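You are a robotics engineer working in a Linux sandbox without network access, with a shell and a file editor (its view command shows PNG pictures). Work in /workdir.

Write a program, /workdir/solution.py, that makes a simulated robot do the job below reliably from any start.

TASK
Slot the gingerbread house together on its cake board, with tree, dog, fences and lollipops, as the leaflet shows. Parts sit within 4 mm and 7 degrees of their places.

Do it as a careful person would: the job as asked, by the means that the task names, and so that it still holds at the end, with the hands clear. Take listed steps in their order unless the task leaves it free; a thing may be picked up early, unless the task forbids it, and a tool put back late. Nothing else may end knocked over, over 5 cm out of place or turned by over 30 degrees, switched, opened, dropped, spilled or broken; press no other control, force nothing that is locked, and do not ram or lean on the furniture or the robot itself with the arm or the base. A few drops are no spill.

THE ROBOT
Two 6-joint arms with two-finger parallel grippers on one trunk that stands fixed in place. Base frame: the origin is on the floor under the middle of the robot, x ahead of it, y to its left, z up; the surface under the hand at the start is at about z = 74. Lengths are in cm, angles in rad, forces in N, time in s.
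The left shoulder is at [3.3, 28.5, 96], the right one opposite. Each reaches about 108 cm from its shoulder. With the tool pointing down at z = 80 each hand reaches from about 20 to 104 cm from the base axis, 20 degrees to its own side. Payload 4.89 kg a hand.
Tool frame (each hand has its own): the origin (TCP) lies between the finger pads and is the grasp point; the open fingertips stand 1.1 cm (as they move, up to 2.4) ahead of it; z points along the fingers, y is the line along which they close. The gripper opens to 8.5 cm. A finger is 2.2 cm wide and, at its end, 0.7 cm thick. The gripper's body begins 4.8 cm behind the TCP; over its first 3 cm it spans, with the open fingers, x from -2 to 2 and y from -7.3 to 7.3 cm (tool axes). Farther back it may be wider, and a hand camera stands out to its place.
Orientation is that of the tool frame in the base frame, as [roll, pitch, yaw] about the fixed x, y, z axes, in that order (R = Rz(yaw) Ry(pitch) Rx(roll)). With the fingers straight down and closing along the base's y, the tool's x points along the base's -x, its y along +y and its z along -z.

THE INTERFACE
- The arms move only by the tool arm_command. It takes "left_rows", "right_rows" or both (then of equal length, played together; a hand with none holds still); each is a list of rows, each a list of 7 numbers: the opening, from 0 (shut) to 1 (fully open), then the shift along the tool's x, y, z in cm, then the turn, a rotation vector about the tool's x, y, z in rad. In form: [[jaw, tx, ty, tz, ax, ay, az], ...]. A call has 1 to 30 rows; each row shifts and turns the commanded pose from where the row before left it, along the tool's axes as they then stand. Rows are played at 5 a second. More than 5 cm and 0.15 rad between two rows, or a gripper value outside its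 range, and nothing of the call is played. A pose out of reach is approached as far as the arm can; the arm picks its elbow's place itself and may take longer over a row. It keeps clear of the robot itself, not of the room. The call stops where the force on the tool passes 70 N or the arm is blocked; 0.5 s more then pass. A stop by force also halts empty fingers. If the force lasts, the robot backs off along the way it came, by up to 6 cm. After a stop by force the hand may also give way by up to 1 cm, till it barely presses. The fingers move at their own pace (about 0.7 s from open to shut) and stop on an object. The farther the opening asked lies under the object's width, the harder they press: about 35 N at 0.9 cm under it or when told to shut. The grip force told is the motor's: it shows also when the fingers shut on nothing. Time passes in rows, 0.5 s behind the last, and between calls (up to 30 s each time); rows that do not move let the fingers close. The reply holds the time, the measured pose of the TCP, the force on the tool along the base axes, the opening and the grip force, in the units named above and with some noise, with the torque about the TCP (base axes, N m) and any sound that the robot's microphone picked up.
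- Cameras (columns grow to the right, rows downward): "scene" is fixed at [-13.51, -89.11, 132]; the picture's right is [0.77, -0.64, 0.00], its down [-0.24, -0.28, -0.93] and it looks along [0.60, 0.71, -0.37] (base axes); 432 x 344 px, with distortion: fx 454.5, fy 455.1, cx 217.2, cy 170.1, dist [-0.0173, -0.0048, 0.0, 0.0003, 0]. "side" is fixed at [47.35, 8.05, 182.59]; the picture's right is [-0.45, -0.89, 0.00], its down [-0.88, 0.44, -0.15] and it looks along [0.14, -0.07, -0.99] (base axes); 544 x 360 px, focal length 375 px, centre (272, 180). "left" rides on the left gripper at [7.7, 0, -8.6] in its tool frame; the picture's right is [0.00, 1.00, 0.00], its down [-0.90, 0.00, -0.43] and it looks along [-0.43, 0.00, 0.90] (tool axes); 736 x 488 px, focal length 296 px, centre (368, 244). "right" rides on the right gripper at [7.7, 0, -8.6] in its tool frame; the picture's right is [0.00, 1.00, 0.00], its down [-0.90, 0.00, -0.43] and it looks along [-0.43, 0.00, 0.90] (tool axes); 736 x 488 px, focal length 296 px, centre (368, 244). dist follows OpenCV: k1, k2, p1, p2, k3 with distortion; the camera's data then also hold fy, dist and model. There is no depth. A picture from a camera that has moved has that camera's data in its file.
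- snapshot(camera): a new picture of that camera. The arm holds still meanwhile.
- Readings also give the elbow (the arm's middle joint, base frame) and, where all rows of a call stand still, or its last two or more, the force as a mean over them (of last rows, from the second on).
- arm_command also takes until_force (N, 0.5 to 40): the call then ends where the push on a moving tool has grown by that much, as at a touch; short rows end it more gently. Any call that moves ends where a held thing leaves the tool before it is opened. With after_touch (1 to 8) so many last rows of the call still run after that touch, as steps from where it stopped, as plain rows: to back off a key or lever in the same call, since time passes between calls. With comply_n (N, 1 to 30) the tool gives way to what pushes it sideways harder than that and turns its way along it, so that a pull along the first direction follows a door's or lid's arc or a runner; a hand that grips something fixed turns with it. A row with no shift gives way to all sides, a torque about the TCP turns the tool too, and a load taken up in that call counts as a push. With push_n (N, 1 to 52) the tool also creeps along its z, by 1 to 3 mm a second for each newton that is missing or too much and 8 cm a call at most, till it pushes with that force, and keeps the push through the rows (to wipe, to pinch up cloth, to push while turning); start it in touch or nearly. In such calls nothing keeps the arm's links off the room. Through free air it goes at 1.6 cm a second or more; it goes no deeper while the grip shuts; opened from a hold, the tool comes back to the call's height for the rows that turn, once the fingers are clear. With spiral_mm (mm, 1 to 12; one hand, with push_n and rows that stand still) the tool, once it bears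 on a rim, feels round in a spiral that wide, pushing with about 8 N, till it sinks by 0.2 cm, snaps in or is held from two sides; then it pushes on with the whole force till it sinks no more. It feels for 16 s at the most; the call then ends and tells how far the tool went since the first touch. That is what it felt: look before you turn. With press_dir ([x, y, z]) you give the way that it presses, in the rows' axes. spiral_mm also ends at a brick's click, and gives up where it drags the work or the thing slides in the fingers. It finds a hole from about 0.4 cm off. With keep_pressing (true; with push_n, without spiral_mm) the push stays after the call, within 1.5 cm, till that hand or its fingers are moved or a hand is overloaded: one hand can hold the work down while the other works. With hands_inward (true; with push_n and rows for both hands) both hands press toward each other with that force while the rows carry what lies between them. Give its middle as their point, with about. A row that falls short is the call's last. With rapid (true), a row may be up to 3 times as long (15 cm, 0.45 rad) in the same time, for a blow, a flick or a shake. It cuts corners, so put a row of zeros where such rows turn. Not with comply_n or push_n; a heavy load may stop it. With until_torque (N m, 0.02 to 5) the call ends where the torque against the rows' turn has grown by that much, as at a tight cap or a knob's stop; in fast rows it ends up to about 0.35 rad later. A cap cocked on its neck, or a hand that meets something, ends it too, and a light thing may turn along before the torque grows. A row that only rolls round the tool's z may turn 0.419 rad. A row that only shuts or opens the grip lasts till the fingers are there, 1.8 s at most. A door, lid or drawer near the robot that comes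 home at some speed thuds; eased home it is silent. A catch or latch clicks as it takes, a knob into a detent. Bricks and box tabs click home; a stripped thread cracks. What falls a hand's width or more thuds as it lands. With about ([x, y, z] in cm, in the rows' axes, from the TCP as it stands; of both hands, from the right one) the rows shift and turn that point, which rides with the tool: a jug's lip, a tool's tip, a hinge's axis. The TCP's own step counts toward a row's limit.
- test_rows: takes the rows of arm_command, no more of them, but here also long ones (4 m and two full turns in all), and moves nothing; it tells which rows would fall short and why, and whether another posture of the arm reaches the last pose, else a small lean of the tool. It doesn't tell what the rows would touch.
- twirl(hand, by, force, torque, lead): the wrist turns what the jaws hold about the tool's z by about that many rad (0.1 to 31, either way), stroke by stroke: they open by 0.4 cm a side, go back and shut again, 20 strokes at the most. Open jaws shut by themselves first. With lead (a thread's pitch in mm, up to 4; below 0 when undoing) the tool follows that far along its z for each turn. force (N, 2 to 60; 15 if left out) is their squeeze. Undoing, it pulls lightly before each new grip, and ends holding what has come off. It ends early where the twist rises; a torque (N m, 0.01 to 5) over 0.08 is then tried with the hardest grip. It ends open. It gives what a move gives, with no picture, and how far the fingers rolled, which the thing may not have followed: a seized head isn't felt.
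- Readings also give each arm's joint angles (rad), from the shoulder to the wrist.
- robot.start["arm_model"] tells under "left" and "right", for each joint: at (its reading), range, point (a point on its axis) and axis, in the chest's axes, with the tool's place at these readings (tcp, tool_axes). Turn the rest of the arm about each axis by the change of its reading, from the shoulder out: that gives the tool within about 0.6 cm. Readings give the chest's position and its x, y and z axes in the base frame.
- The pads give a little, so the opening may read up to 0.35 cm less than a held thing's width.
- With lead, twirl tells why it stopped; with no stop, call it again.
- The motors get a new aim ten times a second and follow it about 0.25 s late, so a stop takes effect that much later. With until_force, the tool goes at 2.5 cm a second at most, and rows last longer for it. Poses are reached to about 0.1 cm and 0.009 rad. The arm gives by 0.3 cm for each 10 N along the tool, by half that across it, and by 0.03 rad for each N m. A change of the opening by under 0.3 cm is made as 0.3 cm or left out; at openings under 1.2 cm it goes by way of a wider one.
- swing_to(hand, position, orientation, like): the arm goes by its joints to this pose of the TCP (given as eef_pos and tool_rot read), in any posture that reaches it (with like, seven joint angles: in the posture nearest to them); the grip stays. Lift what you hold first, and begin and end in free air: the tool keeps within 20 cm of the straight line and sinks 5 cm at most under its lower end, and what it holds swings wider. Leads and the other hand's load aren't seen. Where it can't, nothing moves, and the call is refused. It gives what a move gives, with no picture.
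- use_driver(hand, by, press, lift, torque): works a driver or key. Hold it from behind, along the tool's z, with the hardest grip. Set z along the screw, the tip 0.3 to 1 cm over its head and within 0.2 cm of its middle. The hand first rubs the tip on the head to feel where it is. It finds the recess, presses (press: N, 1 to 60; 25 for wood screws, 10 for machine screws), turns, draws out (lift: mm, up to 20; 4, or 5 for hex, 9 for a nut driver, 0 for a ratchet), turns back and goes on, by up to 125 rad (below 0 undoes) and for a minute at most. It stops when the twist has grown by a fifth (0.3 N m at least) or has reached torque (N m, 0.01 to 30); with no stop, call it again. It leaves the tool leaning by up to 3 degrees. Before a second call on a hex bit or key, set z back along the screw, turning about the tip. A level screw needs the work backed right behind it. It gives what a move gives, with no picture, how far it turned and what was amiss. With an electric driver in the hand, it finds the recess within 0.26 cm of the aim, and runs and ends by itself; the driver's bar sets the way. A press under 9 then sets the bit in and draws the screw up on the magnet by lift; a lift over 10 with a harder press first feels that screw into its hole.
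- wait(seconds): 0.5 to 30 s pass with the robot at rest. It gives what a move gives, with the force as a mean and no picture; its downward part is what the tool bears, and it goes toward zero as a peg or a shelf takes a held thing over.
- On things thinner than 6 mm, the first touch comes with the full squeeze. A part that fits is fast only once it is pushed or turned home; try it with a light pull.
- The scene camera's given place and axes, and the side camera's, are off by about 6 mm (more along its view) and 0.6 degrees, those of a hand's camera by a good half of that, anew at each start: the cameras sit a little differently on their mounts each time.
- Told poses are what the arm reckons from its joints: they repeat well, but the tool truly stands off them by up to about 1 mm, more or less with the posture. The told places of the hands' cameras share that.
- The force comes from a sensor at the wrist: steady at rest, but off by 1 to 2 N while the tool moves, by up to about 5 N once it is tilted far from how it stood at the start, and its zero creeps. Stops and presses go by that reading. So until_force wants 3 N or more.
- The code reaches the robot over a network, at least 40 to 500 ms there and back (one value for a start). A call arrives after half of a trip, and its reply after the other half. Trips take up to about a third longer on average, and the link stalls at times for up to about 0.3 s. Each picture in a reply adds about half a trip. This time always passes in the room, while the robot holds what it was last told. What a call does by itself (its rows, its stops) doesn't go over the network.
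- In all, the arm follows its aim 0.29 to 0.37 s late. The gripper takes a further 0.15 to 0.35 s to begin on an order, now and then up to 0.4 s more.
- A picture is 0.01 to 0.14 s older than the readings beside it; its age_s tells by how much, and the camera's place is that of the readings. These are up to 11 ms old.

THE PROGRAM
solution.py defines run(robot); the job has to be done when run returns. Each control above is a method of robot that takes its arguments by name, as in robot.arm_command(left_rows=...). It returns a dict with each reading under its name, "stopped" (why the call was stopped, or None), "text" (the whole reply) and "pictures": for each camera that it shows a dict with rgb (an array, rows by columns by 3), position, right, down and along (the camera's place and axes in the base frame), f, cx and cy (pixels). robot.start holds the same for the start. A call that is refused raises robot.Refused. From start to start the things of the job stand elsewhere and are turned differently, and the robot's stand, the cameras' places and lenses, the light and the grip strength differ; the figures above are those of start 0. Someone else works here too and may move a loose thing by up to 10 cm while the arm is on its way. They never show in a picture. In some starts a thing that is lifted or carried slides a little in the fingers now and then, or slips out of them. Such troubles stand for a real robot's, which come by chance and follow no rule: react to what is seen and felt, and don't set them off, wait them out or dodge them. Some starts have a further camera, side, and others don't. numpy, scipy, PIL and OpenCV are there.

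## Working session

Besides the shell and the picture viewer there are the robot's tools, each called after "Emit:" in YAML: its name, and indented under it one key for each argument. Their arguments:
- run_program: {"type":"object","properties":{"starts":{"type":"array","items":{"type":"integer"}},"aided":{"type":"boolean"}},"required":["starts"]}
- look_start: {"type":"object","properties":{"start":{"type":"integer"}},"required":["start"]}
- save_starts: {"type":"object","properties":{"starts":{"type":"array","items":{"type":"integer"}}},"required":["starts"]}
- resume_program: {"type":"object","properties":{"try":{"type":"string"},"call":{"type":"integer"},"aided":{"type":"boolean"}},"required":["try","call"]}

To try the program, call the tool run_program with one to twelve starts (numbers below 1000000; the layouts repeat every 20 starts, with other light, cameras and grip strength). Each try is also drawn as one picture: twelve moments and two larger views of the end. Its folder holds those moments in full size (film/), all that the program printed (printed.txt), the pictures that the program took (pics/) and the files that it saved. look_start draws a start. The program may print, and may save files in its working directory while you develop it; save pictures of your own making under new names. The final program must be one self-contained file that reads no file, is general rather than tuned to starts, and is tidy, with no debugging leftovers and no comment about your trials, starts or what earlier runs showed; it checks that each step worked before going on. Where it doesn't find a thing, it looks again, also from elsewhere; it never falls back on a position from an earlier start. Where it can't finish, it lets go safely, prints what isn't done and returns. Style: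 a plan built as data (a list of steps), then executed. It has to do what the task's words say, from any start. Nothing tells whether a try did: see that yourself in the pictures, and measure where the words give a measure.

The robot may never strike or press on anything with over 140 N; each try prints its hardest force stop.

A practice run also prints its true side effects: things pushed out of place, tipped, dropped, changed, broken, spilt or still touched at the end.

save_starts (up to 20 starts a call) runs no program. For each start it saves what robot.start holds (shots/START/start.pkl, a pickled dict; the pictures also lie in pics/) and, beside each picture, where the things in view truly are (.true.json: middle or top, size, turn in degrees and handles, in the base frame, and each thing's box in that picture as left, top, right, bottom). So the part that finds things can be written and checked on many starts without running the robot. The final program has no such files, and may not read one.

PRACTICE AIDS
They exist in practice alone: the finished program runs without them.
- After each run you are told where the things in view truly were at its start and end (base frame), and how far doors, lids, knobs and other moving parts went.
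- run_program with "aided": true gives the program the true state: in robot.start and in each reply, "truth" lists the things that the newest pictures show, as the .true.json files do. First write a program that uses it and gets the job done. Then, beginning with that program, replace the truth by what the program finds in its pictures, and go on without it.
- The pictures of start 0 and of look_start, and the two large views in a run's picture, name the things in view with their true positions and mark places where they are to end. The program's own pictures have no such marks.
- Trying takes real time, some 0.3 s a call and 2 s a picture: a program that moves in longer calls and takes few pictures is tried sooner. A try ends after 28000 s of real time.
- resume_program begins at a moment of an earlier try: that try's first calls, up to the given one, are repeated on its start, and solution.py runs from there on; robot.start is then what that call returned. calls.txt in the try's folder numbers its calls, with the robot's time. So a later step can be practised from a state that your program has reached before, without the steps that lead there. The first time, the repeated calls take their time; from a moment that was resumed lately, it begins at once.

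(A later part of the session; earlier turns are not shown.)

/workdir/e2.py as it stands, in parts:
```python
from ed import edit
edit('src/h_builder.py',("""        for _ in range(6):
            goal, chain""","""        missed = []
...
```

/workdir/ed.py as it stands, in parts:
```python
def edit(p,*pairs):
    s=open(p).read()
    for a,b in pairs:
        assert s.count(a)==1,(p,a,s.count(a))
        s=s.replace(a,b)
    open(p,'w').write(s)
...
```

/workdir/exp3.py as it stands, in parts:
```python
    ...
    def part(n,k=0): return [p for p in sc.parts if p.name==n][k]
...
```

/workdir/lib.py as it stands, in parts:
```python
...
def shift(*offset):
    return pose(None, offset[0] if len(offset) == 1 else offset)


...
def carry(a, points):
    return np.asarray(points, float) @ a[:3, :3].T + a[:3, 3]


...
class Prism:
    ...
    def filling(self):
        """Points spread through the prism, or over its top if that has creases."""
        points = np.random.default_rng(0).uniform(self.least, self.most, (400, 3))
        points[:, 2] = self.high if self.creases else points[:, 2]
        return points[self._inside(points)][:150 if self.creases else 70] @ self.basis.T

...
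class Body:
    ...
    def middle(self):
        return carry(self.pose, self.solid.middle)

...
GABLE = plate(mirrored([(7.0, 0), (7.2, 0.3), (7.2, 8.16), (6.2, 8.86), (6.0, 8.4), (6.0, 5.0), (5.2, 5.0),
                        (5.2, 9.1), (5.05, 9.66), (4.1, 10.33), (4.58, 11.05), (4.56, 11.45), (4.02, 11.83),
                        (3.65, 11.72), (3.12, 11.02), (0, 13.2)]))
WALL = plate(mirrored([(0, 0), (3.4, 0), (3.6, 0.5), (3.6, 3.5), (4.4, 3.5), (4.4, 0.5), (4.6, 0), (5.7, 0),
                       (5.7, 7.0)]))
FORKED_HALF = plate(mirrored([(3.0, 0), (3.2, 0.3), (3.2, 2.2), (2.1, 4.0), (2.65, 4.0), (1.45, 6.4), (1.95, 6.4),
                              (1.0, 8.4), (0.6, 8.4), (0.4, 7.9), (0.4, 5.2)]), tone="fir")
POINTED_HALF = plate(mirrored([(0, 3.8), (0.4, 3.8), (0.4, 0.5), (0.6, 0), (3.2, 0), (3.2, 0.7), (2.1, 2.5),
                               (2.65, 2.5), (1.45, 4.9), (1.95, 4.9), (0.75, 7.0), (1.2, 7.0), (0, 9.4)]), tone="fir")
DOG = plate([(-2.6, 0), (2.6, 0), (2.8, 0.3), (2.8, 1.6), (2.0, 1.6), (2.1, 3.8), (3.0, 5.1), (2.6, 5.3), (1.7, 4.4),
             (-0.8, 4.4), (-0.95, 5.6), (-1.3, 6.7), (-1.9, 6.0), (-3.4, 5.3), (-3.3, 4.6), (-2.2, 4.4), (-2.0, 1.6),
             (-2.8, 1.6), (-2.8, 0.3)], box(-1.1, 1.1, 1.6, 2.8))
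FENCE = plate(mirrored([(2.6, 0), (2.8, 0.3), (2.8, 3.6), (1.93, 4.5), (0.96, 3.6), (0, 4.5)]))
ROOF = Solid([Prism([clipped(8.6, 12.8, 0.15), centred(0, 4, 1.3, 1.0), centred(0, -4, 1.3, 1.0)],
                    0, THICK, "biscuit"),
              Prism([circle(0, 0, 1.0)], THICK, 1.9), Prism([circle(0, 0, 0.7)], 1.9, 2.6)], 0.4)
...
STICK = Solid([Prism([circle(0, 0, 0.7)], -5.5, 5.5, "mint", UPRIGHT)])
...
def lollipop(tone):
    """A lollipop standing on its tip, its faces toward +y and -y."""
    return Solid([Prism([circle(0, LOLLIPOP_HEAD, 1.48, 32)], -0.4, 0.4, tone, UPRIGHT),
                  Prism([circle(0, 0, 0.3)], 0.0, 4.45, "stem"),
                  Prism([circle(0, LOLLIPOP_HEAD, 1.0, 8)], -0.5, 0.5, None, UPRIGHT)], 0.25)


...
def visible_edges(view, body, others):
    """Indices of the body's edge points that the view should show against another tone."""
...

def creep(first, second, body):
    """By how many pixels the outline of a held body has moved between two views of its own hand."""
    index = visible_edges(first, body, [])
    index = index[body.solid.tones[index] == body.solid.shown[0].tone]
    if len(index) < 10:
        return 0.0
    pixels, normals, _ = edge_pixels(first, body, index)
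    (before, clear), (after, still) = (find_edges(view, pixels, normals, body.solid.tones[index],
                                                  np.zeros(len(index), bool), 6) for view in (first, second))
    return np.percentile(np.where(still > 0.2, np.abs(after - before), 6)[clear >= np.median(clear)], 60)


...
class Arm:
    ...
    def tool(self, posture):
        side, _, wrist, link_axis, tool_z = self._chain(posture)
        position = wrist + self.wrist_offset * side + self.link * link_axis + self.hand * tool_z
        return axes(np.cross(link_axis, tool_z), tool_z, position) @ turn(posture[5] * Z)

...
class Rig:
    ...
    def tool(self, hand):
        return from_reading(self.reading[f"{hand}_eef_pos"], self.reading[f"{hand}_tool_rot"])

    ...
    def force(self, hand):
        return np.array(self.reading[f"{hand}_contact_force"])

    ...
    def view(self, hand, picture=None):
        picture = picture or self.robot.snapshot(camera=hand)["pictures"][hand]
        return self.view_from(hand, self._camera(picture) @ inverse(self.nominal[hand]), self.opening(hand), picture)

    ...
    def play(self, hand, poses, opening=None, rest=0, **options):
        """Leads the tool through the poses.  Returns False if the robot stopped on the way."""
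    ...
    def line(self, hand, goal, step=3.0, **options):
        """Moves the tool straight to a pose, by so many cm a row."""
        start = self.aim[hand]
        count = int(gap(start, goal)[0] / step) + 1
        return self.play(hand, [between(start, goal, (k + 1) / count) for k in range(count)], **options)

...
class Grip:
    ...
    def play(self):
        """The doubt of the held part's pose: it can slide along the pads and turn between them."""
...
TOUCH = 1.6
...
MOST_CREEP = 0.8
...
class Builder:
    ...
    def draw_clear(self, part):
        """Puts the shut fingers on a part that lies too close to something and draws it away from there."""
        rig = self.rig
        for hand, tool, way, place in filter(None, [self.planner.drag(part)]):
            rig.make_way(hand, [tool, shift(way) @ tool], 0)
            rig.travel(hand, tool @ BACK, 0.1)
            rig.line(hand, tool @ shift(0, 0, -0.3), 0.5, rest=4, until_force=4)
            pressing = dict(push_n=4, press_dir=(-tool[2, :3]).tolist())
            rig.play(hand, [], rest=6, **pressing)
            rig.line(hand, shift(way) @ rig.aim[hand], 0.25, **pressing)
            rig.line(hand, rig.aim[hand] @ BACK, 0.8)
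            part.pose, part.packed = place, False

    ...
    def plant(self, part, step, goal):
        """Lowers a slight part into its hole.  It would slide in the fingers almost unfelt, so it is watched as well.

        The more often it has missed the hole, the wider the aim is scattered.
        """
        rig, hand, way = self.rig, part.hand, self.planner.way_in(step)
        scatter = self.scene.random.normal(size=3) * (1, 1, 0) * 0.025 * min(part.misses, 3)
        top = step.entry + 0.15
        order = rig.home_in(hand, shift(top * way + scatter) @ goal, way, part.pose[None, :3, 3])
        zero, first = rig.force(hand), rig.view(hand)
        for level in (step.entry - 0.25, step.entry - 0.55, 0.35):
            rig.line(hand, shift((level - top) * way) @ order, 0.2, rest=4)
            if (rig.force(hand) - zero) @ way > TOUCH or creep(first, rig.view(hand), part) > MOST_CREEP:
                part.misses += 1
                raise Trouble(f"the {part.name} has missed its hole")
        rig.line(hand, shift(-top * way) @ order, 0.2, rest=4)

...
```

View /workdir/pics/a.png

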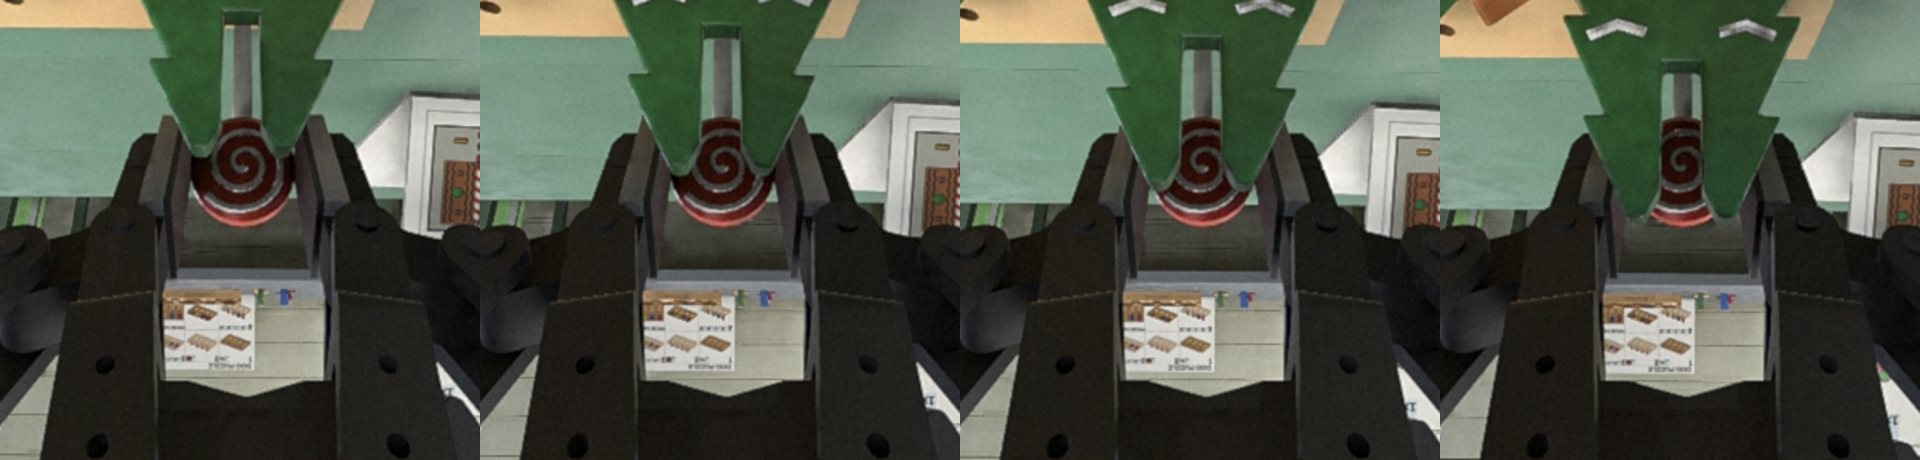

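```bash
cd /workdir; sed -n 55,197p src/c_vision.py; sed -n 1,119p src/b_models.py
```

```text
    """One picture of a hand camera, with the state of both hands at that moment."""

    def __init__(self, hand, picture, tools, openings, mount):
        self.hand, self.tools, self.openings, self.mount = hand, tools, openings, mount
        self.focal, self.centre = picture["f"], np.array([picture["cx"], picture["cy"]]) - 0.5
        self.rgb = np.asarray(picture["rgb"])
        self.size = np.array(self.rgb.shape[1::-1])
        self.error = np.eye(4)

    def light(self):
        """The picture in linear light, balanced and a little smoothed."""
        return cv2.GaussianBlur(np.float32((self.rgb + 1.0) * self.mount.gains) ** GAMMA, (0, 0), 0.6)

    def shade(self):
        return shades(self.light ** (1 / GAMMA))

    @property
    def camera(self):
        return self.tools[self.hand] @ self.error @ self.mount.pose

    def where(self, body):
        """The body's pose in the base frame when the picture was taken."""
        if body.hand is None:
            return body.pose
        tool = self.tools[body.hand] @ (self.error if body.hand == self.hand else np.eye(4))
        return tool * (1, body.squash, 1, 1) @ body.pose

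    def pixels(self, seen):
        """Pixels of points that are given in the camera's frame."""
        return seen[..., :2] / np.maximum(seen[..., 2:], 1e-3) * self.focal + self.centre

    def project(self, points):
        return self.pixels(carry(inverse(self.camera), points))

    def rays(self, pixels):
        flat = (np.asarray(pixels, float) - self.centre) / self.focal
        return np.concatenate([flat, np.ones_like(flat[..., :1])], -1) @ self.camera[:3, :3].T

    def framed(self, pixels, border=3):
        return ((pixels > border) & (pixels < self.size - 1 - border)).all(-1)

    def grippers(self):
        return [Body(gripper(self.openings[hand], self.mount.margin if hand == self.hand else 0.25), np.eye(4),
                     hand=hand) for hand in self.tools]

    def cast(self, rays, bodies):
        """For each ray from the camera, its run to the first body that it meets and the tone there."""
        run, tones = np.full(len(rays), np.inf), np.full(len(rays), "table", "U8")
        directions = unit(rays)
        for body in bodies:
            into = inverse(self.where(body))
            eye, local = carry(into, self.camera[:3, 3]), rays @ into[:3, :3].T
            ahead = body.solid.middle - eye
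            beside = ahead @ ahead - np.maximum(directions @ into[:3, :3].T @ ahead, 0) ** 2
            near = np.flatnonzero(beside < body.solid.radius ** 2 + 0.5)
            for prism in body.solid.prisms if len(near) else ():
                hits = prism.first_hit(eye, local[near])
                closer = hits < run[near]
                run[near[closer]], tones[near[closer]] = hits[closer], prism.tone or ""
        return run, tones

    def tone_at(self, points, tone, bodies=()):
        """How well the picture shows a tone at those of the points that the bodies and the grippers leave in sight."""
        run, _ = self.cast(points - self.camera[:3, 3], [*bodies, *self.grippers()])
        pixels = self.project(points)
        return likeness(sample(self.shade, pixels[None]), tone)[0, (run > 0.99) & self.framed(pixels)]


def sample(image, pixels, border=cv2.BORDER_REPLICATE):
    return cv2.remap(image, pixels.astype(np.float32), None, cv2.INTER_LINEAR, borderMode=border)


def visible_edges(view, body, others):
    """Indices of the body's edge points that the view should show against another tone."""
    solid = body.solid
    into_camera = inverse(view.camera) @ view.where(body)
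    points, first, second = solid.edges[:, :3], solid.edges[:, 6:9], solid.edges[:, 9:12]
    to_eye = unit(inverse(into_camera)[:3, 3] - points)
    a, b = (first * to_eye).sum(1), (second * to_eye).sum(1)
    crease = solid.edges[:, 12] > 0
    seen = carry(into_camera, points)
    index = np.flatnonzero(np.where(crease, a > 0.15, (a > 0) != (b > 0)) & (seen[:, 2] > 2)
                           & view.framed(view.pixels(seen), 5))
    if not len(index):
        return index
    blockers = [other for other in others if other is not body] + view.grippers()
    pixels, normals, lengths = edge_pixels(view, body, index)
    depth = seen[index, 2]
    lifted = carry(view.where(body), points[index] + 0.04 * (first[index] + second[index]))
    own_run, _ = view.cast(lifted - view.camera[:3, 3], [body])
    run, tones = view.cast(view.rays(np.vstack([pixels - 2 * normals, pixels + 2.5 * normals])), blockers)
    behind_run, behind = view.cast(view.rays(pixels + 2.5 * normals), [body])
    (inner_run, outer_run), outer = run.reshape(2, -1), tones[len(index):]
    outer = np.where(behind_run < outer_run, behind, outer)
    clear = (own_run > 1) & (np.minimum(inner_run, outer_run) > depth - 0.25) & (lengths > 0.25)
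    return index[clear & (crease[index] | (outer != solid.tones[index]))]


def edge_pixels(view, body, index):
    """Pixels of edge points, the outward normals there and how much the edges are foreshortened."""
    edges = body.solid.edges[index]
    into_camera = inverse(view.camera) @ view.where(body)
    seen = carry(into_camera, edges[:, :3])
    pixels = view.pixels(seen)
    along = view.pixels(carry(into_camera, edges[:, :3] + 0.01 * edges[:, 3:6])) - pixels
    outward = edges[:, 9:12] + edges[:, 6:9] * (edges[:, 12:] == 0)
    out = view.pixels(carry(into_camera, edges[:, :3] + 0.01 * outward)) - pixels
    normals = unit(along[:, ::-1] * (1, -1))
    normals *= np.where((normals * out).sum(1) < 0, -1, 1)[:, None]
    return pixels, normals, np.linalg.norm(along, axis=1) * seen[:, 2] / (0.01 * view.focal)


def find_edges(view, pixels, normals, tones, creases, reach):
    """Searches along the normals for where each tone ends.  Returns the offsets and their strengths."""
    offsets = np.arange(-reach - 3, reach + 3.01, 0.5)
    light = sample(view.light, pixels[:, None] + offsets[:, None] * normals[:, None])
    colours = light ** (1 / GAMMA)
    inner = shades((colours[:, :-12] + 2 * colours[:, 2:-10]) / 3)
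    outer = shades((colours[:, 12:] + 2 * colours[:, 10:-2]) / 3)
    change = np.log((colours[:, 3:-9] + 0.03) / (colours[:, 9:-3] + 0.03)) @ CONTRASTS
    strength = np.linalg.norm(change, axis=2)
    score = np.tanh(strength / 0.25)
    for tone in np.unique(tones):
        rows = tones == tone
        darker = np.clip(np.log(inner[rows, :, 2] / outer[rows, :, 2]) / 0.25, 0, 1)
        score[rows] *= likeness(inner[rows], tone)
        if tone != "stem":
            score[rows] *= np.maximum(1 - likeness(outer[rows], tone), darker * creases[rows, None])
    best = np.argmax(score * (1 + 0.3 * strength.clip(0, 1)) * (1 - 0.4 * (offsets[6:-6] / reach) ** 2), 1)
    rows = np.arange(len(pixels))
    centre = best + 6
    direction = light[rows, centre - 4] - light[rows, centre + 4]
    window = light[rows[:, None], centre[:, None] + np.arange(-6, 7)]
    profile = (window * direction[:, None]).sum(2)
    slope = np.maximum(profile[:, :-2] - profile[:, 2:], 0)
    peak = np.argmax(slope[:, 2:-2], 1) + 2
    slope = np.maximum(slope - 0.4 * slope[rows, peak][:, None], 0) * (np.abs(np.arange(11) - peak[:, None]) <= 3)
    middle = (slope * (np.arange(11) - 5)).sum(1) / np.maximum(slope.sum(1), 1e-9)
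    return offsets[centre] + middle / 2, score[rows, best]




# ------------------------------------------------- the kit and the gripper

TABLE = 74.0
THICK = 0.7
SLOT_DEPTH = 1.4
BOARD_TOP = 2.6
RACK_TOP = 2.0
RACK_DEPTH = 1.5
PITCH = 35 * DEG


def plate(*rings, tone="biscuit"):
    """A biscuit standing on the middle of its lower edge, its faces toward +y and -y."""
    return Solid([Prism(rings, -THICK / 2, THICK / 2, tone, UPRIGHT)], 0.3)


GABLE = plate(mirrored([(7.0, 0), (7.2, 0.3), (7.2, 8.16), (6.2, 8.86), (6.0, 8.4), (6.0, 5.0), (5.2, 5.0),
                        (5.2, 9.1), (5.05, 9.66), (4.1, 10.33), (4.58, 11.05), (4.56, 11.45), (4.02, 11.83),
                        (3.65, 11.72), (3.12, 11.02), (0, 13.2)]))
WALL = plate(mirrored([(0, 0), (3.4, 0), (3.6, 0.5), (3.6, 3.5), (4.4, 3.5), (4.4, 0.5), (4.6, 0), (5.7, 0),
                       (5.7, 7.0)]))
FORKED_HALF = plate(mirrored([(3.0, 0), (3.2, 0.3), (3.2, 2.2), (2.1, 4.0), (2.65, 4.0), (1.45, 6.4), (1.95, 6.4),
                              (1.0, 8.4), (0.6, 8.4), (0.4, 7.9), (0.4, 5.2)]), tone="fir")
POINTED_HALF = plate(mirrored([(0, 3.8), (0.4, 3.8), (0.4, 0.5), (0.6, 0), (3.2, 0), (3.2, 0.7), (2.1, 2.5),
                               (2.65, 2.5), (1.45, 4.9), (1.95, 4.9), (0.75, 7.0), (1.2, 7.0), (0, 9.4)]), tone="fir")
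DOG = plate([(-2.6, 0), (2.6, 0), (2.8, 0.3), (2.8, 1.6), (2.0, 1.6), (2.1, 3.8), (3.0, 5.1), (2.6, 5.3), (1.7, 4.4),
             (-0.8, 4.4), (-0.95, 5.6), (-1.3, 6.7), (-1.9, 6.0), (-3.4, 5.3), (-3.3, 4.6), (-2.2, 4.4), (-2.0, 1.6),
             (-2.8, 1.6), (-2.8, 0.3)], box(-1.1, 1.1, 1.6, 2.8))
FENCE = plate(mirrored([(2.6, 0), (2.8, 0.3), (2.8, 3.6), (1.93, 4.5), (0.96, 3.6), (0, 4.5)]))
ROOF = Solid([Prism([clipped(8.6, 12.8, 0.15), centred(0, 4, 1.3, 1.0), centred(0, -4, 1.3, 1.0)],
                    0, THICK, "biscuit"),
              Prism([circle(0, 0, 1.0)], THICK, 1.9), Prism([circle(0, 0, 0.7)], 1.9, 2.6)], 0.4)
KNOB_MIDDLE = 1.6 * Z
OVERTURNED = about(THICK / 2 * Z, np.pi * Y)
STICK = Solid([Prism([circle(0, 0, 0.7)], -5.5, 5.5, "mint", UPRIGHT)])
LOLLIPOP_HEAD = 5.9


def lollipop(tone):
    """A lollipop standing on its tip, its faces toward +y and -y."""
    return Solid([Prism([circle(0, LOLLIPOP_HEAD, 1.48, 32)], -0.4, 0.4, tone, UPRIGHT),
                  Prism([circle(0, 0, 0.3)], 0.0, 4.45, "stem"),
                  Prism([circle(0, LOLLIPOP_HEAD, 1.0, 8)], -0.5, 0.5, None, UPRIGHT)], 0.25)


HOUSE_X, FRONT_Y, BACK_Y = 6.0, -1.2, 6.8
BOARD_SLOTS = [(HOUSE_X, FRONT_Y, 14.5), (HOUSE_X, BACK_Y, 14.5), (-10.5, 5.2, 6.5), (-7.5, -2.2, 5.7),
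               (-11.8, -8.2, 5.7), (-5.0, -8.2, 5.7)]
BOARD_HOLES = [(1.6, -7.8), (10.4, -7.8)]
BOARD_SWEETS = [(HOUSE_X, -4.4), (HOUSE_X, -6.8), (HOUSE_X, -9.2)]
BOARD = Solid([Prism([clipped(32, 21, 0.3)] + [centred(x, y, length, 0.75) for x, y, length in BOARD_SLOTS]
                     + [circle(x, y, 0.35, 12) for x, y in BOARD_HOLES], -SLOT_DEPTH, 0, "white", creases=True),
               Prism([clipped(32.6, 21.6, 0.3)], -BOARD_TOP, -SLOT_DEPTH)]
              + [Prism([circle(x, y, 0.9, 8)], 0, 0.2) for x, y in BOARD_SWEETS], 0.5)


def rack(rows, holes=()):
    rings = [centred(0, 0, 17, 20)] + [centred(0, y, 15.1, 0.82) for y in rows] + [circle(*h, 0.38, 12) for h in holes]
    return Solid([Prism(rings, -RACK_DEPTH, 0, "wood", creases=True),
                  Prism([centred(0, 0, 17, 20)], -RACK_TOP, -RACK_DEPTH)], 0.6)


HOUSE_ROWS, GARDEN_ROWS = (-7.5, -2.5, 2.5, 7.5), (-8.0, -4.0, 0.0, 4.0)
RACK_HOLES = [(-4.0, 8.2), (4.0, 8.2)]
HOUSE_RACK = rack(HOUSE_ROWS)
GARDEN_RACK = rack(GARDEN_ROWS, RACK_HOLES)

LEAFLET = Solid([Prism([[(0, 0), (19.3, 0), (16.0, 26.5), (14.5, 26.5)]], -21, 21, None, UPRIGHT)], 0.7)
SHEET = Solid([Prism([box(0, 30.2, -21, 21)], -0.1, 0, "paper", turn(-61.3 * DEG * Y)[:3, :3])], 1.0)

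FULL_OPENING = 8.5


def fingertip(opening):
    """How far the fingertips stand ahead of the TCP."""
    return np.sqrt(33.05 - (opening / 2 - 0.55) ** 2) - 3.33


def link(a, b, radius):
    a, b = np.array(a), np.array(b)
    along = unit(b - a) * radius
    across = np.array([-along[1], along[0]])
    return [a - along / 2 + across, a - along, a - along / 2 - across,
            b + along / 2 - across, b + along, b + along / 2 + across]


@functools.lru_cache(None)
def _gripper(opening, margin, filled):
    y, tip = opening / 2, fingertip(opening)
    pivot, outer = np.array([y + 0.77, tip - 4.45]), np.array([y + 2.57, tip - 5.1])
    swing = np.arctan2(3.7, 4.4) - np.arctan2(pivot[0] - 1.32, pivot[1] + 7.76)
    knee = np.array([3.06, -8.36]) + 3.17 * np.array([np.cos(swing - 0.12), np.sin(swing - 0.12)])
    finger = [(box(y, y + 0.7 + margin, tip - 3.8, tip + margin), 1.1),
              ([(y + 0.6, tip - 0.6), (y + 1.1 + margin, tip - 0.6), (y + 1.5 + margin, tip - 1.3),
                (y + 1.6 + margin, tip - 3.6), (y + 3.0 + margin, tip - 4.7), (y + 0.6, tip - 5.0)], 0.75),
              (link(pivot, (1.32, -7.76), 0.65 + margin), 1.95),
              (link(outer, knee, 0.6 + margin), 1.35),
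              (link(knee, (3.06, -8.36), 0.65 + margin), 0.9)]
    prisms = [Prism([np.array(ring) * (side, 1)], -half - margin, half + margin, None, SIDEWAYS)
              for ring, half in finger for side in (1, -1)]
    prisms += [Prism([centred(0, 0, 6.0 + 2 * margin, 7.5)], -9.5, -6.5 + margin),
               Prism([circle(0, 0, 3.9, 12)], -20, -9.5)]
    if not margin:
        prisms += [Prism([box(6.3, 10.6, -2.2, 2.2)], -12.6, -7.9), Prism([box(3, 7, -1, 1)], -13.5, -10.5),
                   Prism([box(-5.5, -3, -1.9, 1.9)], -12.2, -8.2)]
    if filled:
        prisms += [Prism([centred(0, 0, 2.2, opening + 1)], -6.5, fingertip(0))]
    return Solid(prisms, 0.8)


def gripper(opening, margin=0.0, filled=False):
    """The gripper in its tool frame.

    With a margin it is widened and lacks its camera and the box opposite.
    Filled, it takes in what the fingers sweep as they shut.
    """
    return _gripper(round(float(np.clip(opening, 0, FULL_OPENING)) * 5) / 5, margin, filled)
```

```bash
cd /workdir; grep -n -B1 -A10 "def filling" src/a_geometry.py; grep -n "filling" src/*.py | cut -c1-160; python3 - <<'EOF'
from lib import *
for s in (ROOF,lollipop('red'),STICK,DOG,FENCE,WALL,GABLE,FORKED_HALF,POINTED_HALF):
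    f=s.shown[0].filling; print(len(f),f.mean(0).round(2),s.middle.round(2))
EOF
```

```text
223-    @functools.cached_property
224:    def filling(self):
225-        """Points spread through the prism, or over its top if that has creases."""
226-        points = np.random.default_rng(0).uniform(self.least, self.most, (400, 3))
227-        points[:, 2] = self.high if self.creases else points[:, 2]
228-        return points[self._inside(points)][:150 if self.creases else 70] @ self.basis.T
229-
230-    def seen_area(self, directions):
231-        """About how large the prism looks along these unit vectors."""
232-        face = abs(np.sum(self.starts[:, 0] * self.sides[:, 1] - self.starts[:, 1] * self.sides[:, 0])) / 2
233-        side = 0 if self.creases else np.sqrt(face) * (self.high - self.low)
234-        cosine = np.abs(directions @ self.basis[:, 2]).clip(0, 1)
src/a_geometry.py:224:    def filling(self):
src/c_vision.py:329:        points = prism.filling @ poses[:, :3, :3].transpose(0, 2, 1) + poses[:, None, :3, 3]
src/c_vision.py:375:    heights = [prism.filling[:, 2].mean() - solid.skin[:, 2].min()] if level else [0.6, 1.6, 2.8, 4.2, 6, 9, 13]
src/c_vision.py:388:                   + rotations[:, :3, :3] @ (solid.middle - prism.filling.mean(0))
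src/f_scene.py:143:        floor = self.floor_under(carry(fitted, part.solid.shown[0].filling.mean(0)))
src/f_scene.py:361:        seen = view.tone_at(carry(view.where(part), prism.filling), prism.tone)
src/g_planner.py:253:        top, pulls = carry(part.pose, part.solid.shown[0].filling.mean(0)), []
70 [0.38 0.67 0.36] [0.  0.  1.3]
70 [0.14 0.01 6.02] [0.   0.   3.69]
70 [ 0.07 -0.05  0.05] [0. 0. 0.]
70 [ 0.02 -0.03  2.95] [-0.2   0.    3.35]
70 [ 0.18 -0.01  2.24] [0.   0.   2.25]
70 [ 0.31 -0.01  3.91] [0.  0.  3.5]
70 [ 1.16 -0.02  6.13] [0.  0.  6.6]
70 [ 0.63 -0.01  3.63] [0.  0.  4.2]
70 [ 0.15 -0.01  4.14] [0.  0.  4.7]
```

```bash
cd /workdir; python3 - <<'EOF'
from ed import edit
edit('src/c_vision.py',
('''def creep(first, second, body):
    """By how many pixels the outline of a held body has moved between two views of its own hand."""
    index = visible_edges(first, body, [])
''','''def creep(first, second, body, others):
    """By how many pixels the outline of a held body has moved between two views of its own hand."""
    index = np.intersect1d(visible_edges(first, body, others), visible_edges(second, body, others))
'''))
edit('src/h_builder.py',
('''            if (rig.force(hand) - zero) @ way > TOUCH or creep(first, rig.view(hand), part) > MOST_CREEP:
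''','''            if (rig.force(hand) - zero) @ way > TOUCH or creep(first, rig.view(hand), part, rig.bodies) > MOST_CREEP:
'''),
('''            rig.line(hand, tool @ shift(0, 0, -0.3), 0.5, rest=4, until_force=4)
            pressing = dict(push_n=4, press_dir=(-tool[2, :3]).tolist())
            rig.play(hand, [], rest=6, **pressing)
''','''            pressing = dict(push_n=float(max(4 + rig.force(hand)[2], 1)), press_dir=(-tool[2, :3]).tolist())
            rig.line(hand, tool @ shift(0, 0, -0.3), 0.5, rest=4, until_force=4)
            rig.play(hand, [], rest=8, **pressing)
'''))
edit('src/g_planner.py',
('''        top, pulls = carry(part.pose, part.solid.shown[0].filling.mean(0)), []
''','''        body = part.solid.shown[0]
        top, pulls = carry(part.pose, body.basis @ (body.least + body.most) / 2), []
'''))
EOF
python3 build.py; python3 - <<'EOF'
from lib import *
for s in (ROOF,lollipop('red'),STICK,DOG,FENCE,WALL,GABLE,FORKED_HALF,POINTED_HALF):
    p=s.shown[0]; print((p.basis@(p.least+p.most)/2).round(2))
EOF
awk 'length>120{print FILENAME": "FNR}' src/*.py; cat mock1.py | head -60; sed -n 1,405p src/f_scene.py
```

```text
[0.   0.   0.35]
[0.  0.  5.9]
[0. 0. 0.]
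[-0.2   0.    3.35]
[0.   0.   2.25]
[0.  0.  3.5]
[0.  0.  6.6]
[0.  0.  4.2]
[0.  0.  4.7]
import sys,time,lib
from mock0 import *
from dv import truth_bodies
def setup(n):
    robot=Mock(n); T=robot.start['truth']
    def survey(s):
        B=truth_bodies(T); s.board.pose=B['cake board'].pose; s.racks[0].pose=B['garden rack'].pose; s.racks[1].pose=B['house rack'].pose
        s.leaflet.pose=pickle.load(open('leaflets.pkl','rb'))[n%20]
        s.table=cv2.convexHull(np.float32([(40,-62),(40,62),(125,62),(125,-62)]))
        roofs=[B['roof panel'].pose,B["roof panel'"].pose]
        s.rig.bodies=[s.board,s.leaflet]+s.racks
        for p in s.parts:
            if p.rack: p.pose=p.rack.pose@p.slot
            elif 'roof' in p.name: p.pose=roofs.pop()
            s.rig.bodies+=[p]*(p.pose is not None)
        for p in s.parts:
            if p.pose is None:
                t=[t for t in T if t['name']==p.name][0]; best=[]
                for yaw in (0,180,90,270):
                    for sg in (1,-1):
                        if 'stick' in p.name:
                            if yaw%180: continue
                            P=shift(t['centre'])@turn((t['yaw']+yaw)*DEG*Z)@turn(sg*t['tilt']*DEG*X)
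                        else:
                            if yaw%180: continue
                            P=shift(t['centre'])@turn((t['yaw']+yaw)*DEG*Z)@turn(sg*t['tilt']*DEG*X)@shift(0,0,-3.7)
                        best.append((min(min(clearance(p.solid,P,b.solid,b.pose,.0) for b in s.rig.bodies),carry(P,p.solid.skin)[:,2].min()-74),len(best),P))
                p.pose=max(best)[2]; s.rig.bodies.append(p)
    Scene.survey=survey
    Scene.choose=lambda *a,**k:True
    Scene.has_moved=lambda *a,**k:False
    Scene.adjust=lambda *a,**k:Match(100,100)
    Scene.gauge=lambda *a,**k:None
    Builder.holds=lambda *a:True
    Builder.pinch=lambda s,h,p,o:s.rig.set_opening(h,p.width) or True
    return robot
def desc(s): return f"{s.hand[0]}{'' if s.place is None else '/%d'%np.degrees(np.arccos(-s.tool[2,2].clip(-1,1)))}:{s.cost:.1f}+{s.crowding or 0:.1f}"
lib.creep=lambda *a:0
Scene.line_up=lambda *a,**k:None
Scene.sighted=lambda s,v,p:s.rig.where(p)
old=Planner.course
def stances(s,part,step):
    r=old(s,part,step); c=r[1]
    if c and sys._getframe(1).f_code.co_name=='pick_up' and (r[0] is not step or len(c)>2 or c[0].hand!=c[1].hand or sum(x.cost+(x.crowding or 0) for x in c)>3.5): print(f' {part.name[:6]}[',' '.join(map(desc,c)),']',end='',sep='')
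    return r
Planner.course=stances
if __name__=='__main__':
    for n in map(int,sys.argv[1:]):
        t=time.time(); robot=setup(n); lib.ATTEMPTS=6; print('START',n,end=''); run(robot); print(f'calls {robot.calls} pics {robot.pics} sim {robot.r["time"]:.0f} cpu {time.time()-t:.0f}',flush=True)


# --------------------------------------------------------- finding things

OVERVIEWS = [((98, 16), 56, 48), ((88, 26), 44, 70), ((68, 24), 44, 82), ((52, 26), 42, 88)]
SECOND_OVERVIEWS = [((92, 38), 48, 58), ((80, 4), 46, 62), ((66, 42), 40, 75), ((56, 8), 40, 80)]
SURROUNDINGS = Solid([Prism([circle(0, 0, 12)], 0, 0.1, "table"), Prism([circle(0, 0, 22, 4)], 0, 0.1)], 4)
ARM_PLAY = doubt((0.07, 0.07, 0.07, 0.001, 0.001, 0.001))
IN_HOLE = doubt((0.02, 0.02, 0.2, 0.06, 0.06, 0.06), shift(SLOT_DEPTH / 2 * Z))
GOOD_SHARE = 0.55


class Scene:
    """Finds the things on the table and keeps their poses up to date."""

    def __init__(self, rig):
        self.rig = rig
        self.board, self.leaflet = Body(BOARD, None, "cake board"), Body(LEAFLET, None, "leaflet")
        self.racks, self.parts = new_kit()
        self.table = None
        self.random = np.random.default_rng(0)

    def knows(self, body):
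        return body in self.rig.bodies

    def note(self, body):
        self.rig.bodies += [] if self.knows(body) else [body]

    def forget(self, body):
        self.rig.bodies = [known for known in self.rig.bodies if known is not body]

    def inland(self, point):
        """How far a point is from the table's edge, seen from above."""
        return cv2.pointPolygonTest(self.table, (float(point[0]), float(point[1])), True)

    def riders(self, body):
        """The parts that stand in a rack or on the board."""
        return [part for part in self.parts if (part.step if body is self.board else part.packed and part.rack is body)]

    def put(self, body, place, before=None):
        """Gives a body a new pose; its riders go along."""
        before = body.pose if before is None else before
        for part in self.riders(body):
            part.pose = place @ (part.slot if part.pose is None else inverse(before) @ part.pose)
        body.pose = place

    # taking pictures

    def overview(self, stations, scatter=0.0):
        """Pictures of the whole table from high up, the hands mirroring each other to within so many cm."""
        rig, views = self.rig, []
        for ((x, y), distance, dip), (hand, side) in itertools.product(stations, zip(HANDS, (1, -1))):
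            with contextlib.suppress(Trouble):
                if not rig.held(hand):
                    target = np.array([x, side * y, TABLE]) + self.random.uniform(-scatter, scatter, 3) * (1, 1, 0)
                    rig.travel(hand, rig.viewpoint(hand, target, distance, 0, dip * DEG), FULL_OPENING)
                    views.append(rig.view(hand))
        return views

    def look_at(self, body, hands=HANDS, earlier=(), also=None):
        """A picture of a body from where much of it shows and the earlier ones weren't taken; None if there is none."""
        rig, place = self.rig, self.rig.where(body)
        prism = body.solid.shown[0]
        middle = carry(place, body.solid.middle)
        target = middle if also is None else (middle + also) / 2
        options, angles = [], np.arange(0, 360, 24) + self.random.uniform(0, 24)
        for hand, farther, angle, dip, roll in itertools.product([hand for hand in hands if not rig.held(hand)],
                                                                 (0, 6, 14), angles, (30, 50, 70), (0, np.pi)):
            distance = 17 + 0.45 * body.solid.radius + farther
            tool = rig.viewpoint(hand, target, distance, angle * DEG, dip * DEG, roll)
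            along = unit(target - carry(tool, rig.nominal[hand][:3, 3]))
            novelty = np.prod([min(1, 0.05 + np.linalg.norm(unit(target - view.camera[:3, 3]) - along))
                               for view in earlier])
            size = np.sqrt(prism.seen_area(along @ place[:3, :3])) / distance
            worth = novelty * size / (1 + rig.arms[hand].strain(tool))
            if worth > 0 and tool[2, 3] > rig.floor + 3:
                options.append((worth, hand, tool))
        points, ranked = carry(place, body.solid.skin[::len(body.solid.skin) // 40 + 1]), []
        blockers = [known for known in rig.bodies if known is not body]
        for worth, hand, tool in sorted(options, key=lambda option: -option[0]):
            if len(ranked) >= 5 and worth < sorted(option[0] for option in ranked)[-2]:
                break
            if rig.is_clear(hand, rig.arms[hand].posture(tool), gripper(FULL_OPENING, filled=True)):
                view = rig.view_from(hand, tool, FULL_OPENING)
                run, _ = view.cast(points - view.camera[:3, 3], blockers + view.grippers())
                ranked.append((worth * np.mean((run > 0.97) & view.framed(view.project(points))) ** 2, hand, tool))
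        for _, hand, tool in sorted(ranked, key=lambda option: -option[0])[:5]:
            path = rig.route(hand, tool, FULL_OPENING)
            if path and rig.follow(hand, path, tool, FULL_OPENING):
                return rig.view(hand)
        return None

    def looks_at(self, body, count, hands=HANDS, also=None):
        views = []
        for _ in range(count):
            views += filter(None, [self.look_at(body, hands, views, also)])
        return views

    # fitting

    def adjust(self, views, body, size, reaches=(6, 3, 2)):
        """Fits a body at rest that may be off by about this many cm, and returns the match."""
        before, angle = body.pose, min(size / body.solid.radius * 1.5, 0.3)
        sizes = (size, size, 0.05, 0.002, 0.002, angle)
        if isinstance(body, Part):
            sizes = (size, size, 0.01, angle, angle, angle) if body.packed else (size, size, size, angle, angle, angle)
        weights = IN_HOLE if isinstance(body, Part) and body.kind.slight and body.step else body.level_doubt(*sizes)
        match = fit(views, {body: weights}, self.rig.bodies, reaches, {view: ARM_PLAY for view in views})
        self.put(body, body.pose, before)
        return match[body]

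    def trial(self, views, body, size):
        """The match and the pose that `adjust` would come to; the noted pose stays."""
        before = body.pose
        match, place = self.adjust(views, body, size), body.pose
        self.put(body, before)
        return match, place

    def floor_under(self, point):
        """The height of the board, the rack or the table under a point."""
        for body in filter(self.knows, [self.board] + self.racks):
            if (np.abs(carry(inverse(body.pose), point)[:2]) < body.solid.outline[:, :2].max(0)).all():
                return body.pose[2, 3]
        return TABLE

    def tell_faces_apart(self, views, panel):
        """A roof panel has the same outline from both sides, but only one of them has the knob."""
        others, vote = [body for body in self.rig.bodies if body is not panel], 0
        for view, (sign, place) in itertools.product(views, ((1, panel.pose), (-1, panel.pose @ OVERTURNED))):
            if unit(view.camera[:3, 3] - place[:3, 3]) @ place[:3, 2] > 0.35:
                spots = carry(place, KNOB_MIDDLE + 0.3 * np.vstack([np.eye(3), -np.eye(3)]))
                vote += sign * (0.5 - view.tone_at(spots, "biscuit", others)).sum()
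        if vote < 0:
            panel.pose = panel.pose @ OVERTURNED

    def lay_flat(self, views, part, match):
        """Takes a part to lie flat on what is under it if the views bear that out as well as its fitted pose."""
        if part.kind is STICK_KIND:
            along = part.pose[:3, 1]
            part.pose = axes(along, Z - along[2] * along, part.pose[:3, 3])
        fitted = part.pose
        ups = [up for up in part.kind.lying if up @ fitted[2, :3] > (0.985 if part.kind is STICK_KIND else 0.75)]
        floor = self.floor_under(carry(fitted, part.solid.shown[0].filling.mean(0)))
        for up in ups:
            tipped = fitted[:3, :3] @ up
            flat = about(part.middle, unit(np.cross(tipped, Z)) * np.arccos(min(tipped[2], 1))) @ fitted
            drop = floor - carry(flat, part.solid.outline)[:, 2].min()
            if abs(drop) < 0.8:
                part.pose = shift(drop * Z) @ flat
                weights = {part: part.level_doubt(0.3, 0.3, 0.02, 0.002, 0.002, 0.1)}
                found = fit(views, weights, self.rig.bodies, (4, 2), {view: ARM_PLAY for view in views})[part]
                if found.share > match.share - 0.07:
                    return found
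                part.pose = fitted
        return match

    def choose(self, views, body, guesses, size):
        """Fits the body from each guess and keeps the best; tells whether that is good enough."""
        results, before = [], body.pose
        for guess in guesses:
            self.put(body, guess)
            for view in views:
                view.error = np.eye(4)
            match = self.adjust(views, body, size, (10, 6, 3, 2) if size > 0.5 else (6, 3, 2))
            if body.solid is ROOF:
                self.tell_faces_apart(views, body)
            if isinstance(body, Part):
                match = self.lay_flat(views, body, match)
            matches = [match] + [self.trial(views, part, 0.4)[0] for part in self.riders(body)]
            worth = sum(m.found * m.share for m in matches) * (match.share > GOOD_SHARE)
            sunk = isinstance(body, Part) and not body.packed and not self.has_place(body, body.pose)
            results.append((worth * (0.4 if sunk else 1), body.pose))
        worth, best = max(results, key=lambda result: result[0], default=(0, None))
        if worth > 12:
            self.put(body, best)
            self.note(body)
        elif before is not None:
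            self.put(body, before)
        elif isinstance(body, Part):
            body.pose = None
        return worth > 12

    def candidates(self, views, solid, level):
        clues = [Clues(view, self.rig.bodies, {prism.tone for prism in solid.shown}) for view in views]
        return search(clues, solid, self.table, level) if views else []

    def spun(self, part, guesses):
        """Further guesses for a lying lollipop whose stem may not show: on the white board or behind something."""
        for guess in guesses if part.kind.slight else ():
            head = carry(guess, LOLLIPOP_HEAD * Z)
            floor = self.floor_under(head)
            if head[2] < floor + 2 and (floor == self.board.pose[2, 3] or not self.has_place(part, guess)):
                poses = shift(*head[:2], floor + 0.5) @ YAWS @ turn(np.pi / 2 * X) @ shift(-LOLLIPOP_HEAD * Z)
                return [place for place in poses if self.has_place(part, place)]
        return []

    def has_place(self, part, place):
        """Whether a part could be at this pose without sinking into other things."""
        return all(clearance(part.solid, place, body.solid, body.pose, 0.1) > -0.3
                   for body in self.rig.bodies if body.hand is None and body is not part)

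    def find_part(self, views, part):
        """Looks for a part in its slot of the rack, then anywhere."""
        self.forget(part)
        packed, part.packed = part.packed, True
        if self.knows(part.rack):
            slots = [part.rack.pose @ part.slot @ flip for flip in (np.eye(4), HALF_TURN)[:3 - len(part.kind.alike)]]
            if self.choose(views, part, slots, 0.4):
                return True
        part.packed = False
        guesses = self.candidates(views, part.solid, False)
        found = self.choose(views, part, guesses + self.spun(part, guesses), 0.6)
        part.packed = packed and not found
        return found

    def find_holder(self, views, body):
        """Searches the views for a rack or the board, with what stands in it."""
        riders = self.riders(body)
        for thing in [body] + riders:
            self.forget(thing)
        places = [part.slot if body is not self.board else part.step.seat for part in riders]
        loads = [prism.moved(place[:3, 3]) for part, place in zip(riders, places) if place[0, 0] > 0.99
                 for prism in part.solid.shown]
        guesses = self.candidates(views, Solid(body.solid.prisms + loads, 2), True)[:3]
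        self.rig.bodies += riders
        for guess in guesses:
            if self.choose(views, body, [guess, guess @ HALF_TURN], 1.0):
                return True
        for part in riders:
            self.forget(part)
        return False

    def tell_gables_apart(self, views):
        """The door gable has a red sweet under its peak where the window gable has none."""
        def redness(gable):
            spots = list(itertools.product((-0.2, 0.2), (THICK / 2, -THICK / 2), (9.4, 9.8)))
            seen = [value for view in views for value in view.tone_at(carry(gable.pose, spots), "red", self.rig.bodies)]
            return np.mean(seen) if seen else np.nan

        named = {part.name: part for part in self.parts}
        door, window = named["door gable"], named["window gable"]
        if self.knows(door) and self.knows(window) and redness(window) > redness(door) + 0.2:
            door.name, window.name = window.name, door.name

    # the first survey

    def survey(self):
        """Finds the table, the board and the leaflet, measures how the cameras sit, then finds the rest."""
        rig = self.rig
        views = [rig.view(hand, rig.robot.start["pictures"][hand]) for hand in HANDS]
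        for hand in HANDS:
            rig.line(hand, shift(max(106 - rig.aim[hand][2, 3], 0) * Z) @ rig.aim[hand])
        with rig.keeping_high():
            for stations in (OVERVIEWS, SECOND_OVERVIEWS):
                views += self.overview(stations)
                if self.find_board(views):
                    break
            else:
                raise Trouble("the cake board wasn't found")
            self.find_leaflet(views)
            self.calibrate(views)
        for rack in self.racks:
            self.find_holder(views, rack)
        for part in self.parts:
            self.find_part(views, part)
        self.tell_gables_apart(views)

    def find_board(self, views):
        """Fits the board together with the cameras' places, which are only roughly known so far."""
        mounts, results = self.rig.mounts, []
        for hand in HANDS:
            mounts[hand].balance([view.rgb for view in views if view.hand == hand])
        self.table = table_outline(views)
        for guess in self.candidates(views, BOARD, True)[:2] if self.table is not None else ():
            for flip in (np.eye(4), HALF_TURN):
                self.board.pose = guess @ flip
                match = self.fit_cameras(views, (16, 12, 8, 4, 2))
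                results.append((match.share, self.board.pose, [mounts[hand].pose for hand in HANDS]))
                for hand in HANDS:
                    mounts[hand].pose = self.rig.nominal[hand]
        best = max(results, key=lambda result: result[0], default=[0])
        if best[0] > GOOD_SHARE:
            _, self.board.pose, (mounts["left"].pose, mounts["right"].pose) = best
            self.note(self.board)
        return self.knows(self.board)

    def find_leaflet(self, views):
        """Fits the sheet's edges; its stand, which is white as well, may have drawn the guesses back."""
        sheet, results = Body(SHEET, None), []
        for guess, forward in itertools.product(self.candidates(views, SHEET, True)[:3], (0, -3, -6, 3)):
            sheet.pose = guess @ shift(forward * X)
            weights = {sheet: sheet.level_doubt(3, 3, 0.05, 0.002, 0.002, 0.1)}
            results.append((fit(views, weights, [self.board], (24, 16, 8, 4, 2))[sheet].found, sheet.pose))
        if results:
            self.leaflet.pose = max(results, key=lambda result: result[0])[1]
            self.note(self.leaflet)

    def fit_cameras(self, views, reaches, loose_views=None):
        mounts = {mount: doubt((0.4, 0.4, 0.4, 0.008, 0.008, 0.008)) for mount in self.rig.mounts.values()}
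        weights = {self.board: doubt((1, 1, 0.03, 0.001, 0.001, 0.05))}
        return fit(views, weights, [], reaches, loose_views, mounts)[self.board]

    def calibrate(self, views):
        """Adds views of the board from all round and fits the cameras' places to them."""
        for hand in HANDS:
            self.rig.park(other(hand))
            views += self.looks_at(self.board, 5, [hand])
        self.fit_cameras(views, (8, 4, 2))
        for mount in self.rig.mounts.values():
            mount.margin = 0.15
        self.fit_cameras(views, (3, 2), {view: doubt((0.04, 0.04, 0.04, 0.0005, 0.0005, 0.0005)) for view in views})

    # keeping track

    def hunt(self, body):
        """Searches for a thing that isn't where it was: round that place first, then over the whole table."""
        rig, views = self.rig, []
        near = None if body.pose is None else Body(SURROUNDINGS, shift(*body.middle[:2], TABLE + 3))
        with rig.keeping_high():
            for stations in (None, OVERVIEWS, SECOND_OVERVIEWS)[near is None:]:
                views += self.overview(stations, 4) if stations else self.looks_at(near, 4)
                for holder in [self.board] + self.racks:
                    if holder is body or not self.knows(holder) or self.has_moved(views, holder):
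                        self.find_holder(views, holder)
                if self.find_part(views, body) if isinstance(body, Part) else self.knows(body):
                    return
        raise Trouble(f"the {body.name} wasn't found")

    def has_moved(self, views, body, by=0.4):
        """Whether the views show that a body at rest isn't where it was; its noted pose stays."""
        match, place = self.trial(views, body, 0.3)
        moved = np.linalg.norm(carry(place, body.solid.middle) - body.middle) > by
        return match.expected >= 20 and (moved or match.share < 0.4)

    def locate(self, part):
        """Measures the pose of a part at rest from close by."""
        for _ in range(3):
            if self.knows(part):
                views = self.looks_at(part, 2)
                if part.packed and self.knows(part.rack) and not self.has_moved(views, part.rack):
                    self.adjust(views, part.rack, 0.2)
                guesses = [part.pose @ twist for twist in part.kind.twists] + self.spun(part, [part.pose])
                if self.choose(views, part, guesses, 0.5):
                    return
            self.hunt(part)
        raise Trouble(f"the {part.name} can't be made out")

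    def sighted(self, view, part):
        """Where a part is to the hand that is about to grip it, by that hand's own view."""
        before, place = part.pose, self.rig.where(part)
        sizes = (0.1, 0.1, 0.1, 0.01, 0.01, 0.01) if part.hand else (0.12, 0.12, 0.02, 0.005, 0.005, 0.015)
        level = inverse(place) @ shift(carry(place, part.solid.middle))
        if fit([view], {part: doubt(sizes, level)}, self.rig.bodies, (8, 4, 2))[part].share > 0.5:
            place = self.rig.where(part)
        part.pose = before
        return place

    def shows(self, view, part):
        """Whether a held part shows where it is taken to be: by its colour or, under a glare, by its edges."""
        prism, before = part.solid.shown[0], part.pose
        seen = view.tone_at(carry(view.where(part), prism.filling), prism.tone)
        match = fit([view], {part: part.grip.play()}, self.rig.bodies, (8, 4, 2))[part]
        part.pose = before
        return len(seen) == 0 or seen.mean() > 0.2 or match.share > GOOD_SHARE

    def gauge(self, views, part):
        """Measures how a part sits in the fingers."""
        before, results = part.pose, []
        down = unit(-self.rig.tool(part.hand)[2, :3] * (1, 0, 1))
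        for slip in SLIPS + [shift(run * down) for run in (1.6, 2.3, 3.0)]:
            part.pose = slip @ before
            match = fit(views, {part: part.grip.play()}, self.rig.bodies, (12, 8, 4, 2))[part]
            results.append((match.found * match.share * (1 if results else 1.3), match.share, part.pose))
            if max(results, key=lambda result: result[0])[1] > (0.65 if len(results) == 1 else 0.75):
                break
        _, share, part.pose = max(results, key=lambda result: result[0])
        if share < 0.4:
            part.pose = before
            raise Unseen(f"the {part.name} can't be made out in the fingers")
        part.grip = replace(part.grip, tool=inverse(part.pose))

    def line_up(self, views, part, holder):
        """Measures a held part and the board or rack under it together, so that they are right to each other."""
        before = holder.pose
        free = {part: part.grip.play() * (36 if part.kind.slight else 1),
                holder: doubt((0.2, 0.2, 0.1, 0.001, 0.001, 0.02))}
        fit(views, free, self.rig.bodies, (6, 3, 2), {view: ARM_PLAY / 4 for view in views if view.hand != part.hand})
        self.put(holder, holder.pose, before)
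        part.grip = replace(part.grip, tool=inverse(part.pose))


SLIPS = [shift(x, 0, z) @ about(1.3 * Z, angle * DEG * Y) for angle in (0, 12, -12, 26, -26)
         for x, z in ((0, 0), (0, 0.9), (0, -0.9), (0.9, 0), (-0.9, 0))]


class Unseen(Trouble):
    """A held part doesn't show as it should."""


class Moved(Trouble):
    """A thing isn't where it was."""

    def __init__(self, body):
        super().__init__(f"the {body.name} isn't where it was")
        self.body = body
```

```bash
cd /workdir; export OMP_NUM_THREADS=1; (timeout 560 python3 mock1.py 2 4 8 9 0 6 11 13 15 17 > m0.txt 2>&1 &) ; timeout 560 python3 mock1.py 1 3 5 7 10 12 14 16 18 19 > m1.txt 2>&1; sleep 5; cut -c1-330 m0.txt m1.txt
```

```text
START 2 pepper[r/0:0.2+1.3 r/0:0.1+2.0] red lo[r/0:0.2+1.9 r/0:0.0+1.9 l/36:1.0+1.9 l/54:2.1+0.0] red lo[l/36:1.0+1.9 l/54:2.1+0.0] yellow[r/0:0.0+1.9 r/0:0.2+1.9 l/36:0.9+1.9 l/54:2.0+0.0] yellow[l/36:0.9+1.9 l/54:2.0+0.0]The gingerbread house is finished.
calls 525 pics 168 sim 1210 cpu 151
START 4 pepper[r/0:0.2+1.3 r/0:0.1+2.0] red lo[l/36:1.1+3.1 l/54:2.2+0.0] yellow[r/45:2.5+1.9 r/48:3.0+0.0]The gingerbread house is finished.
calls 502 pics 152 sim 1155 cpu 117
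START 8 red lo[r/0:0.1+1.9 r/0:0.0+1.9 r/36:1.0+1.9 r/54:2.1+0.0] red lo[r/36:1.0+1.9 r/54:2.1+0.0] yellow[r/36:1.0+1.9 r/54:2.1+0.0]The gingerbread house is finished.
calls 512 pics 162 sim 1186 cpu 133
START 9 red lo[l/36:2.4+1.9 l/63:3.9+0.0] yellow[l/0:0.6+1.9 l/0:0.0+1.9 l/35:0.9+1.9 l/54:1.7+0.0] yellow[l/35:0.9+1.9 l/54:1.7+0.0]The gingerbread house is finished.
calls 543 pics 161 sim 1307 cpu 150
START 1 pepper[r/0:0.1+1.7 r/0:0.0+2.0] red lo[r/54:2.1+1.9 r/36:1.4+0.0] yellow[l/36:1.6+1.9 l/56:2.7+0.0]The gingerbread house is finished.
calls 517 pics 156 sim 1203 cpu 115
START 3 red lo[r/36:2.2+1.9 r/63:3.9+0.0] yellow[r/54:2.7+1.9 r/36:1.4+0.0]The gingerbread house is finished.
calls 516 pics 154 sim 1189 cpu 125
START 5 pepper[r/0:0.1+1.3 r/0:0.1+2.0] red lo[l/36:1.2+1.9 l/54:2.2+0.0] yellow[r/0:1.7+1.9 r/0:1.8+1.9 l/36:1.0+1.9 l/54:2.2+0.0] yellow[l/36:1.0+1.9 l/54:2.2+0.0]The gingerbread house is finished.
calls 538 pics 162 sim 1306 cpu 141
START 7 pointe[r/11:1.1+0.0 r/12:1.7+1.8] red lo[r/45:1.7+1.9 r/45:1.5+0.0] yellow[r/25:0.5+1.9 r/24:0.5+1.9 r/44:1.4+1.9 r/45:1.5+0.0] yellow[r/44:1.4+1.9 r/45:1.5+0.0]The gingerbread house is finished.
calls 526 pics 161 sim 1181 cpu 131
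```

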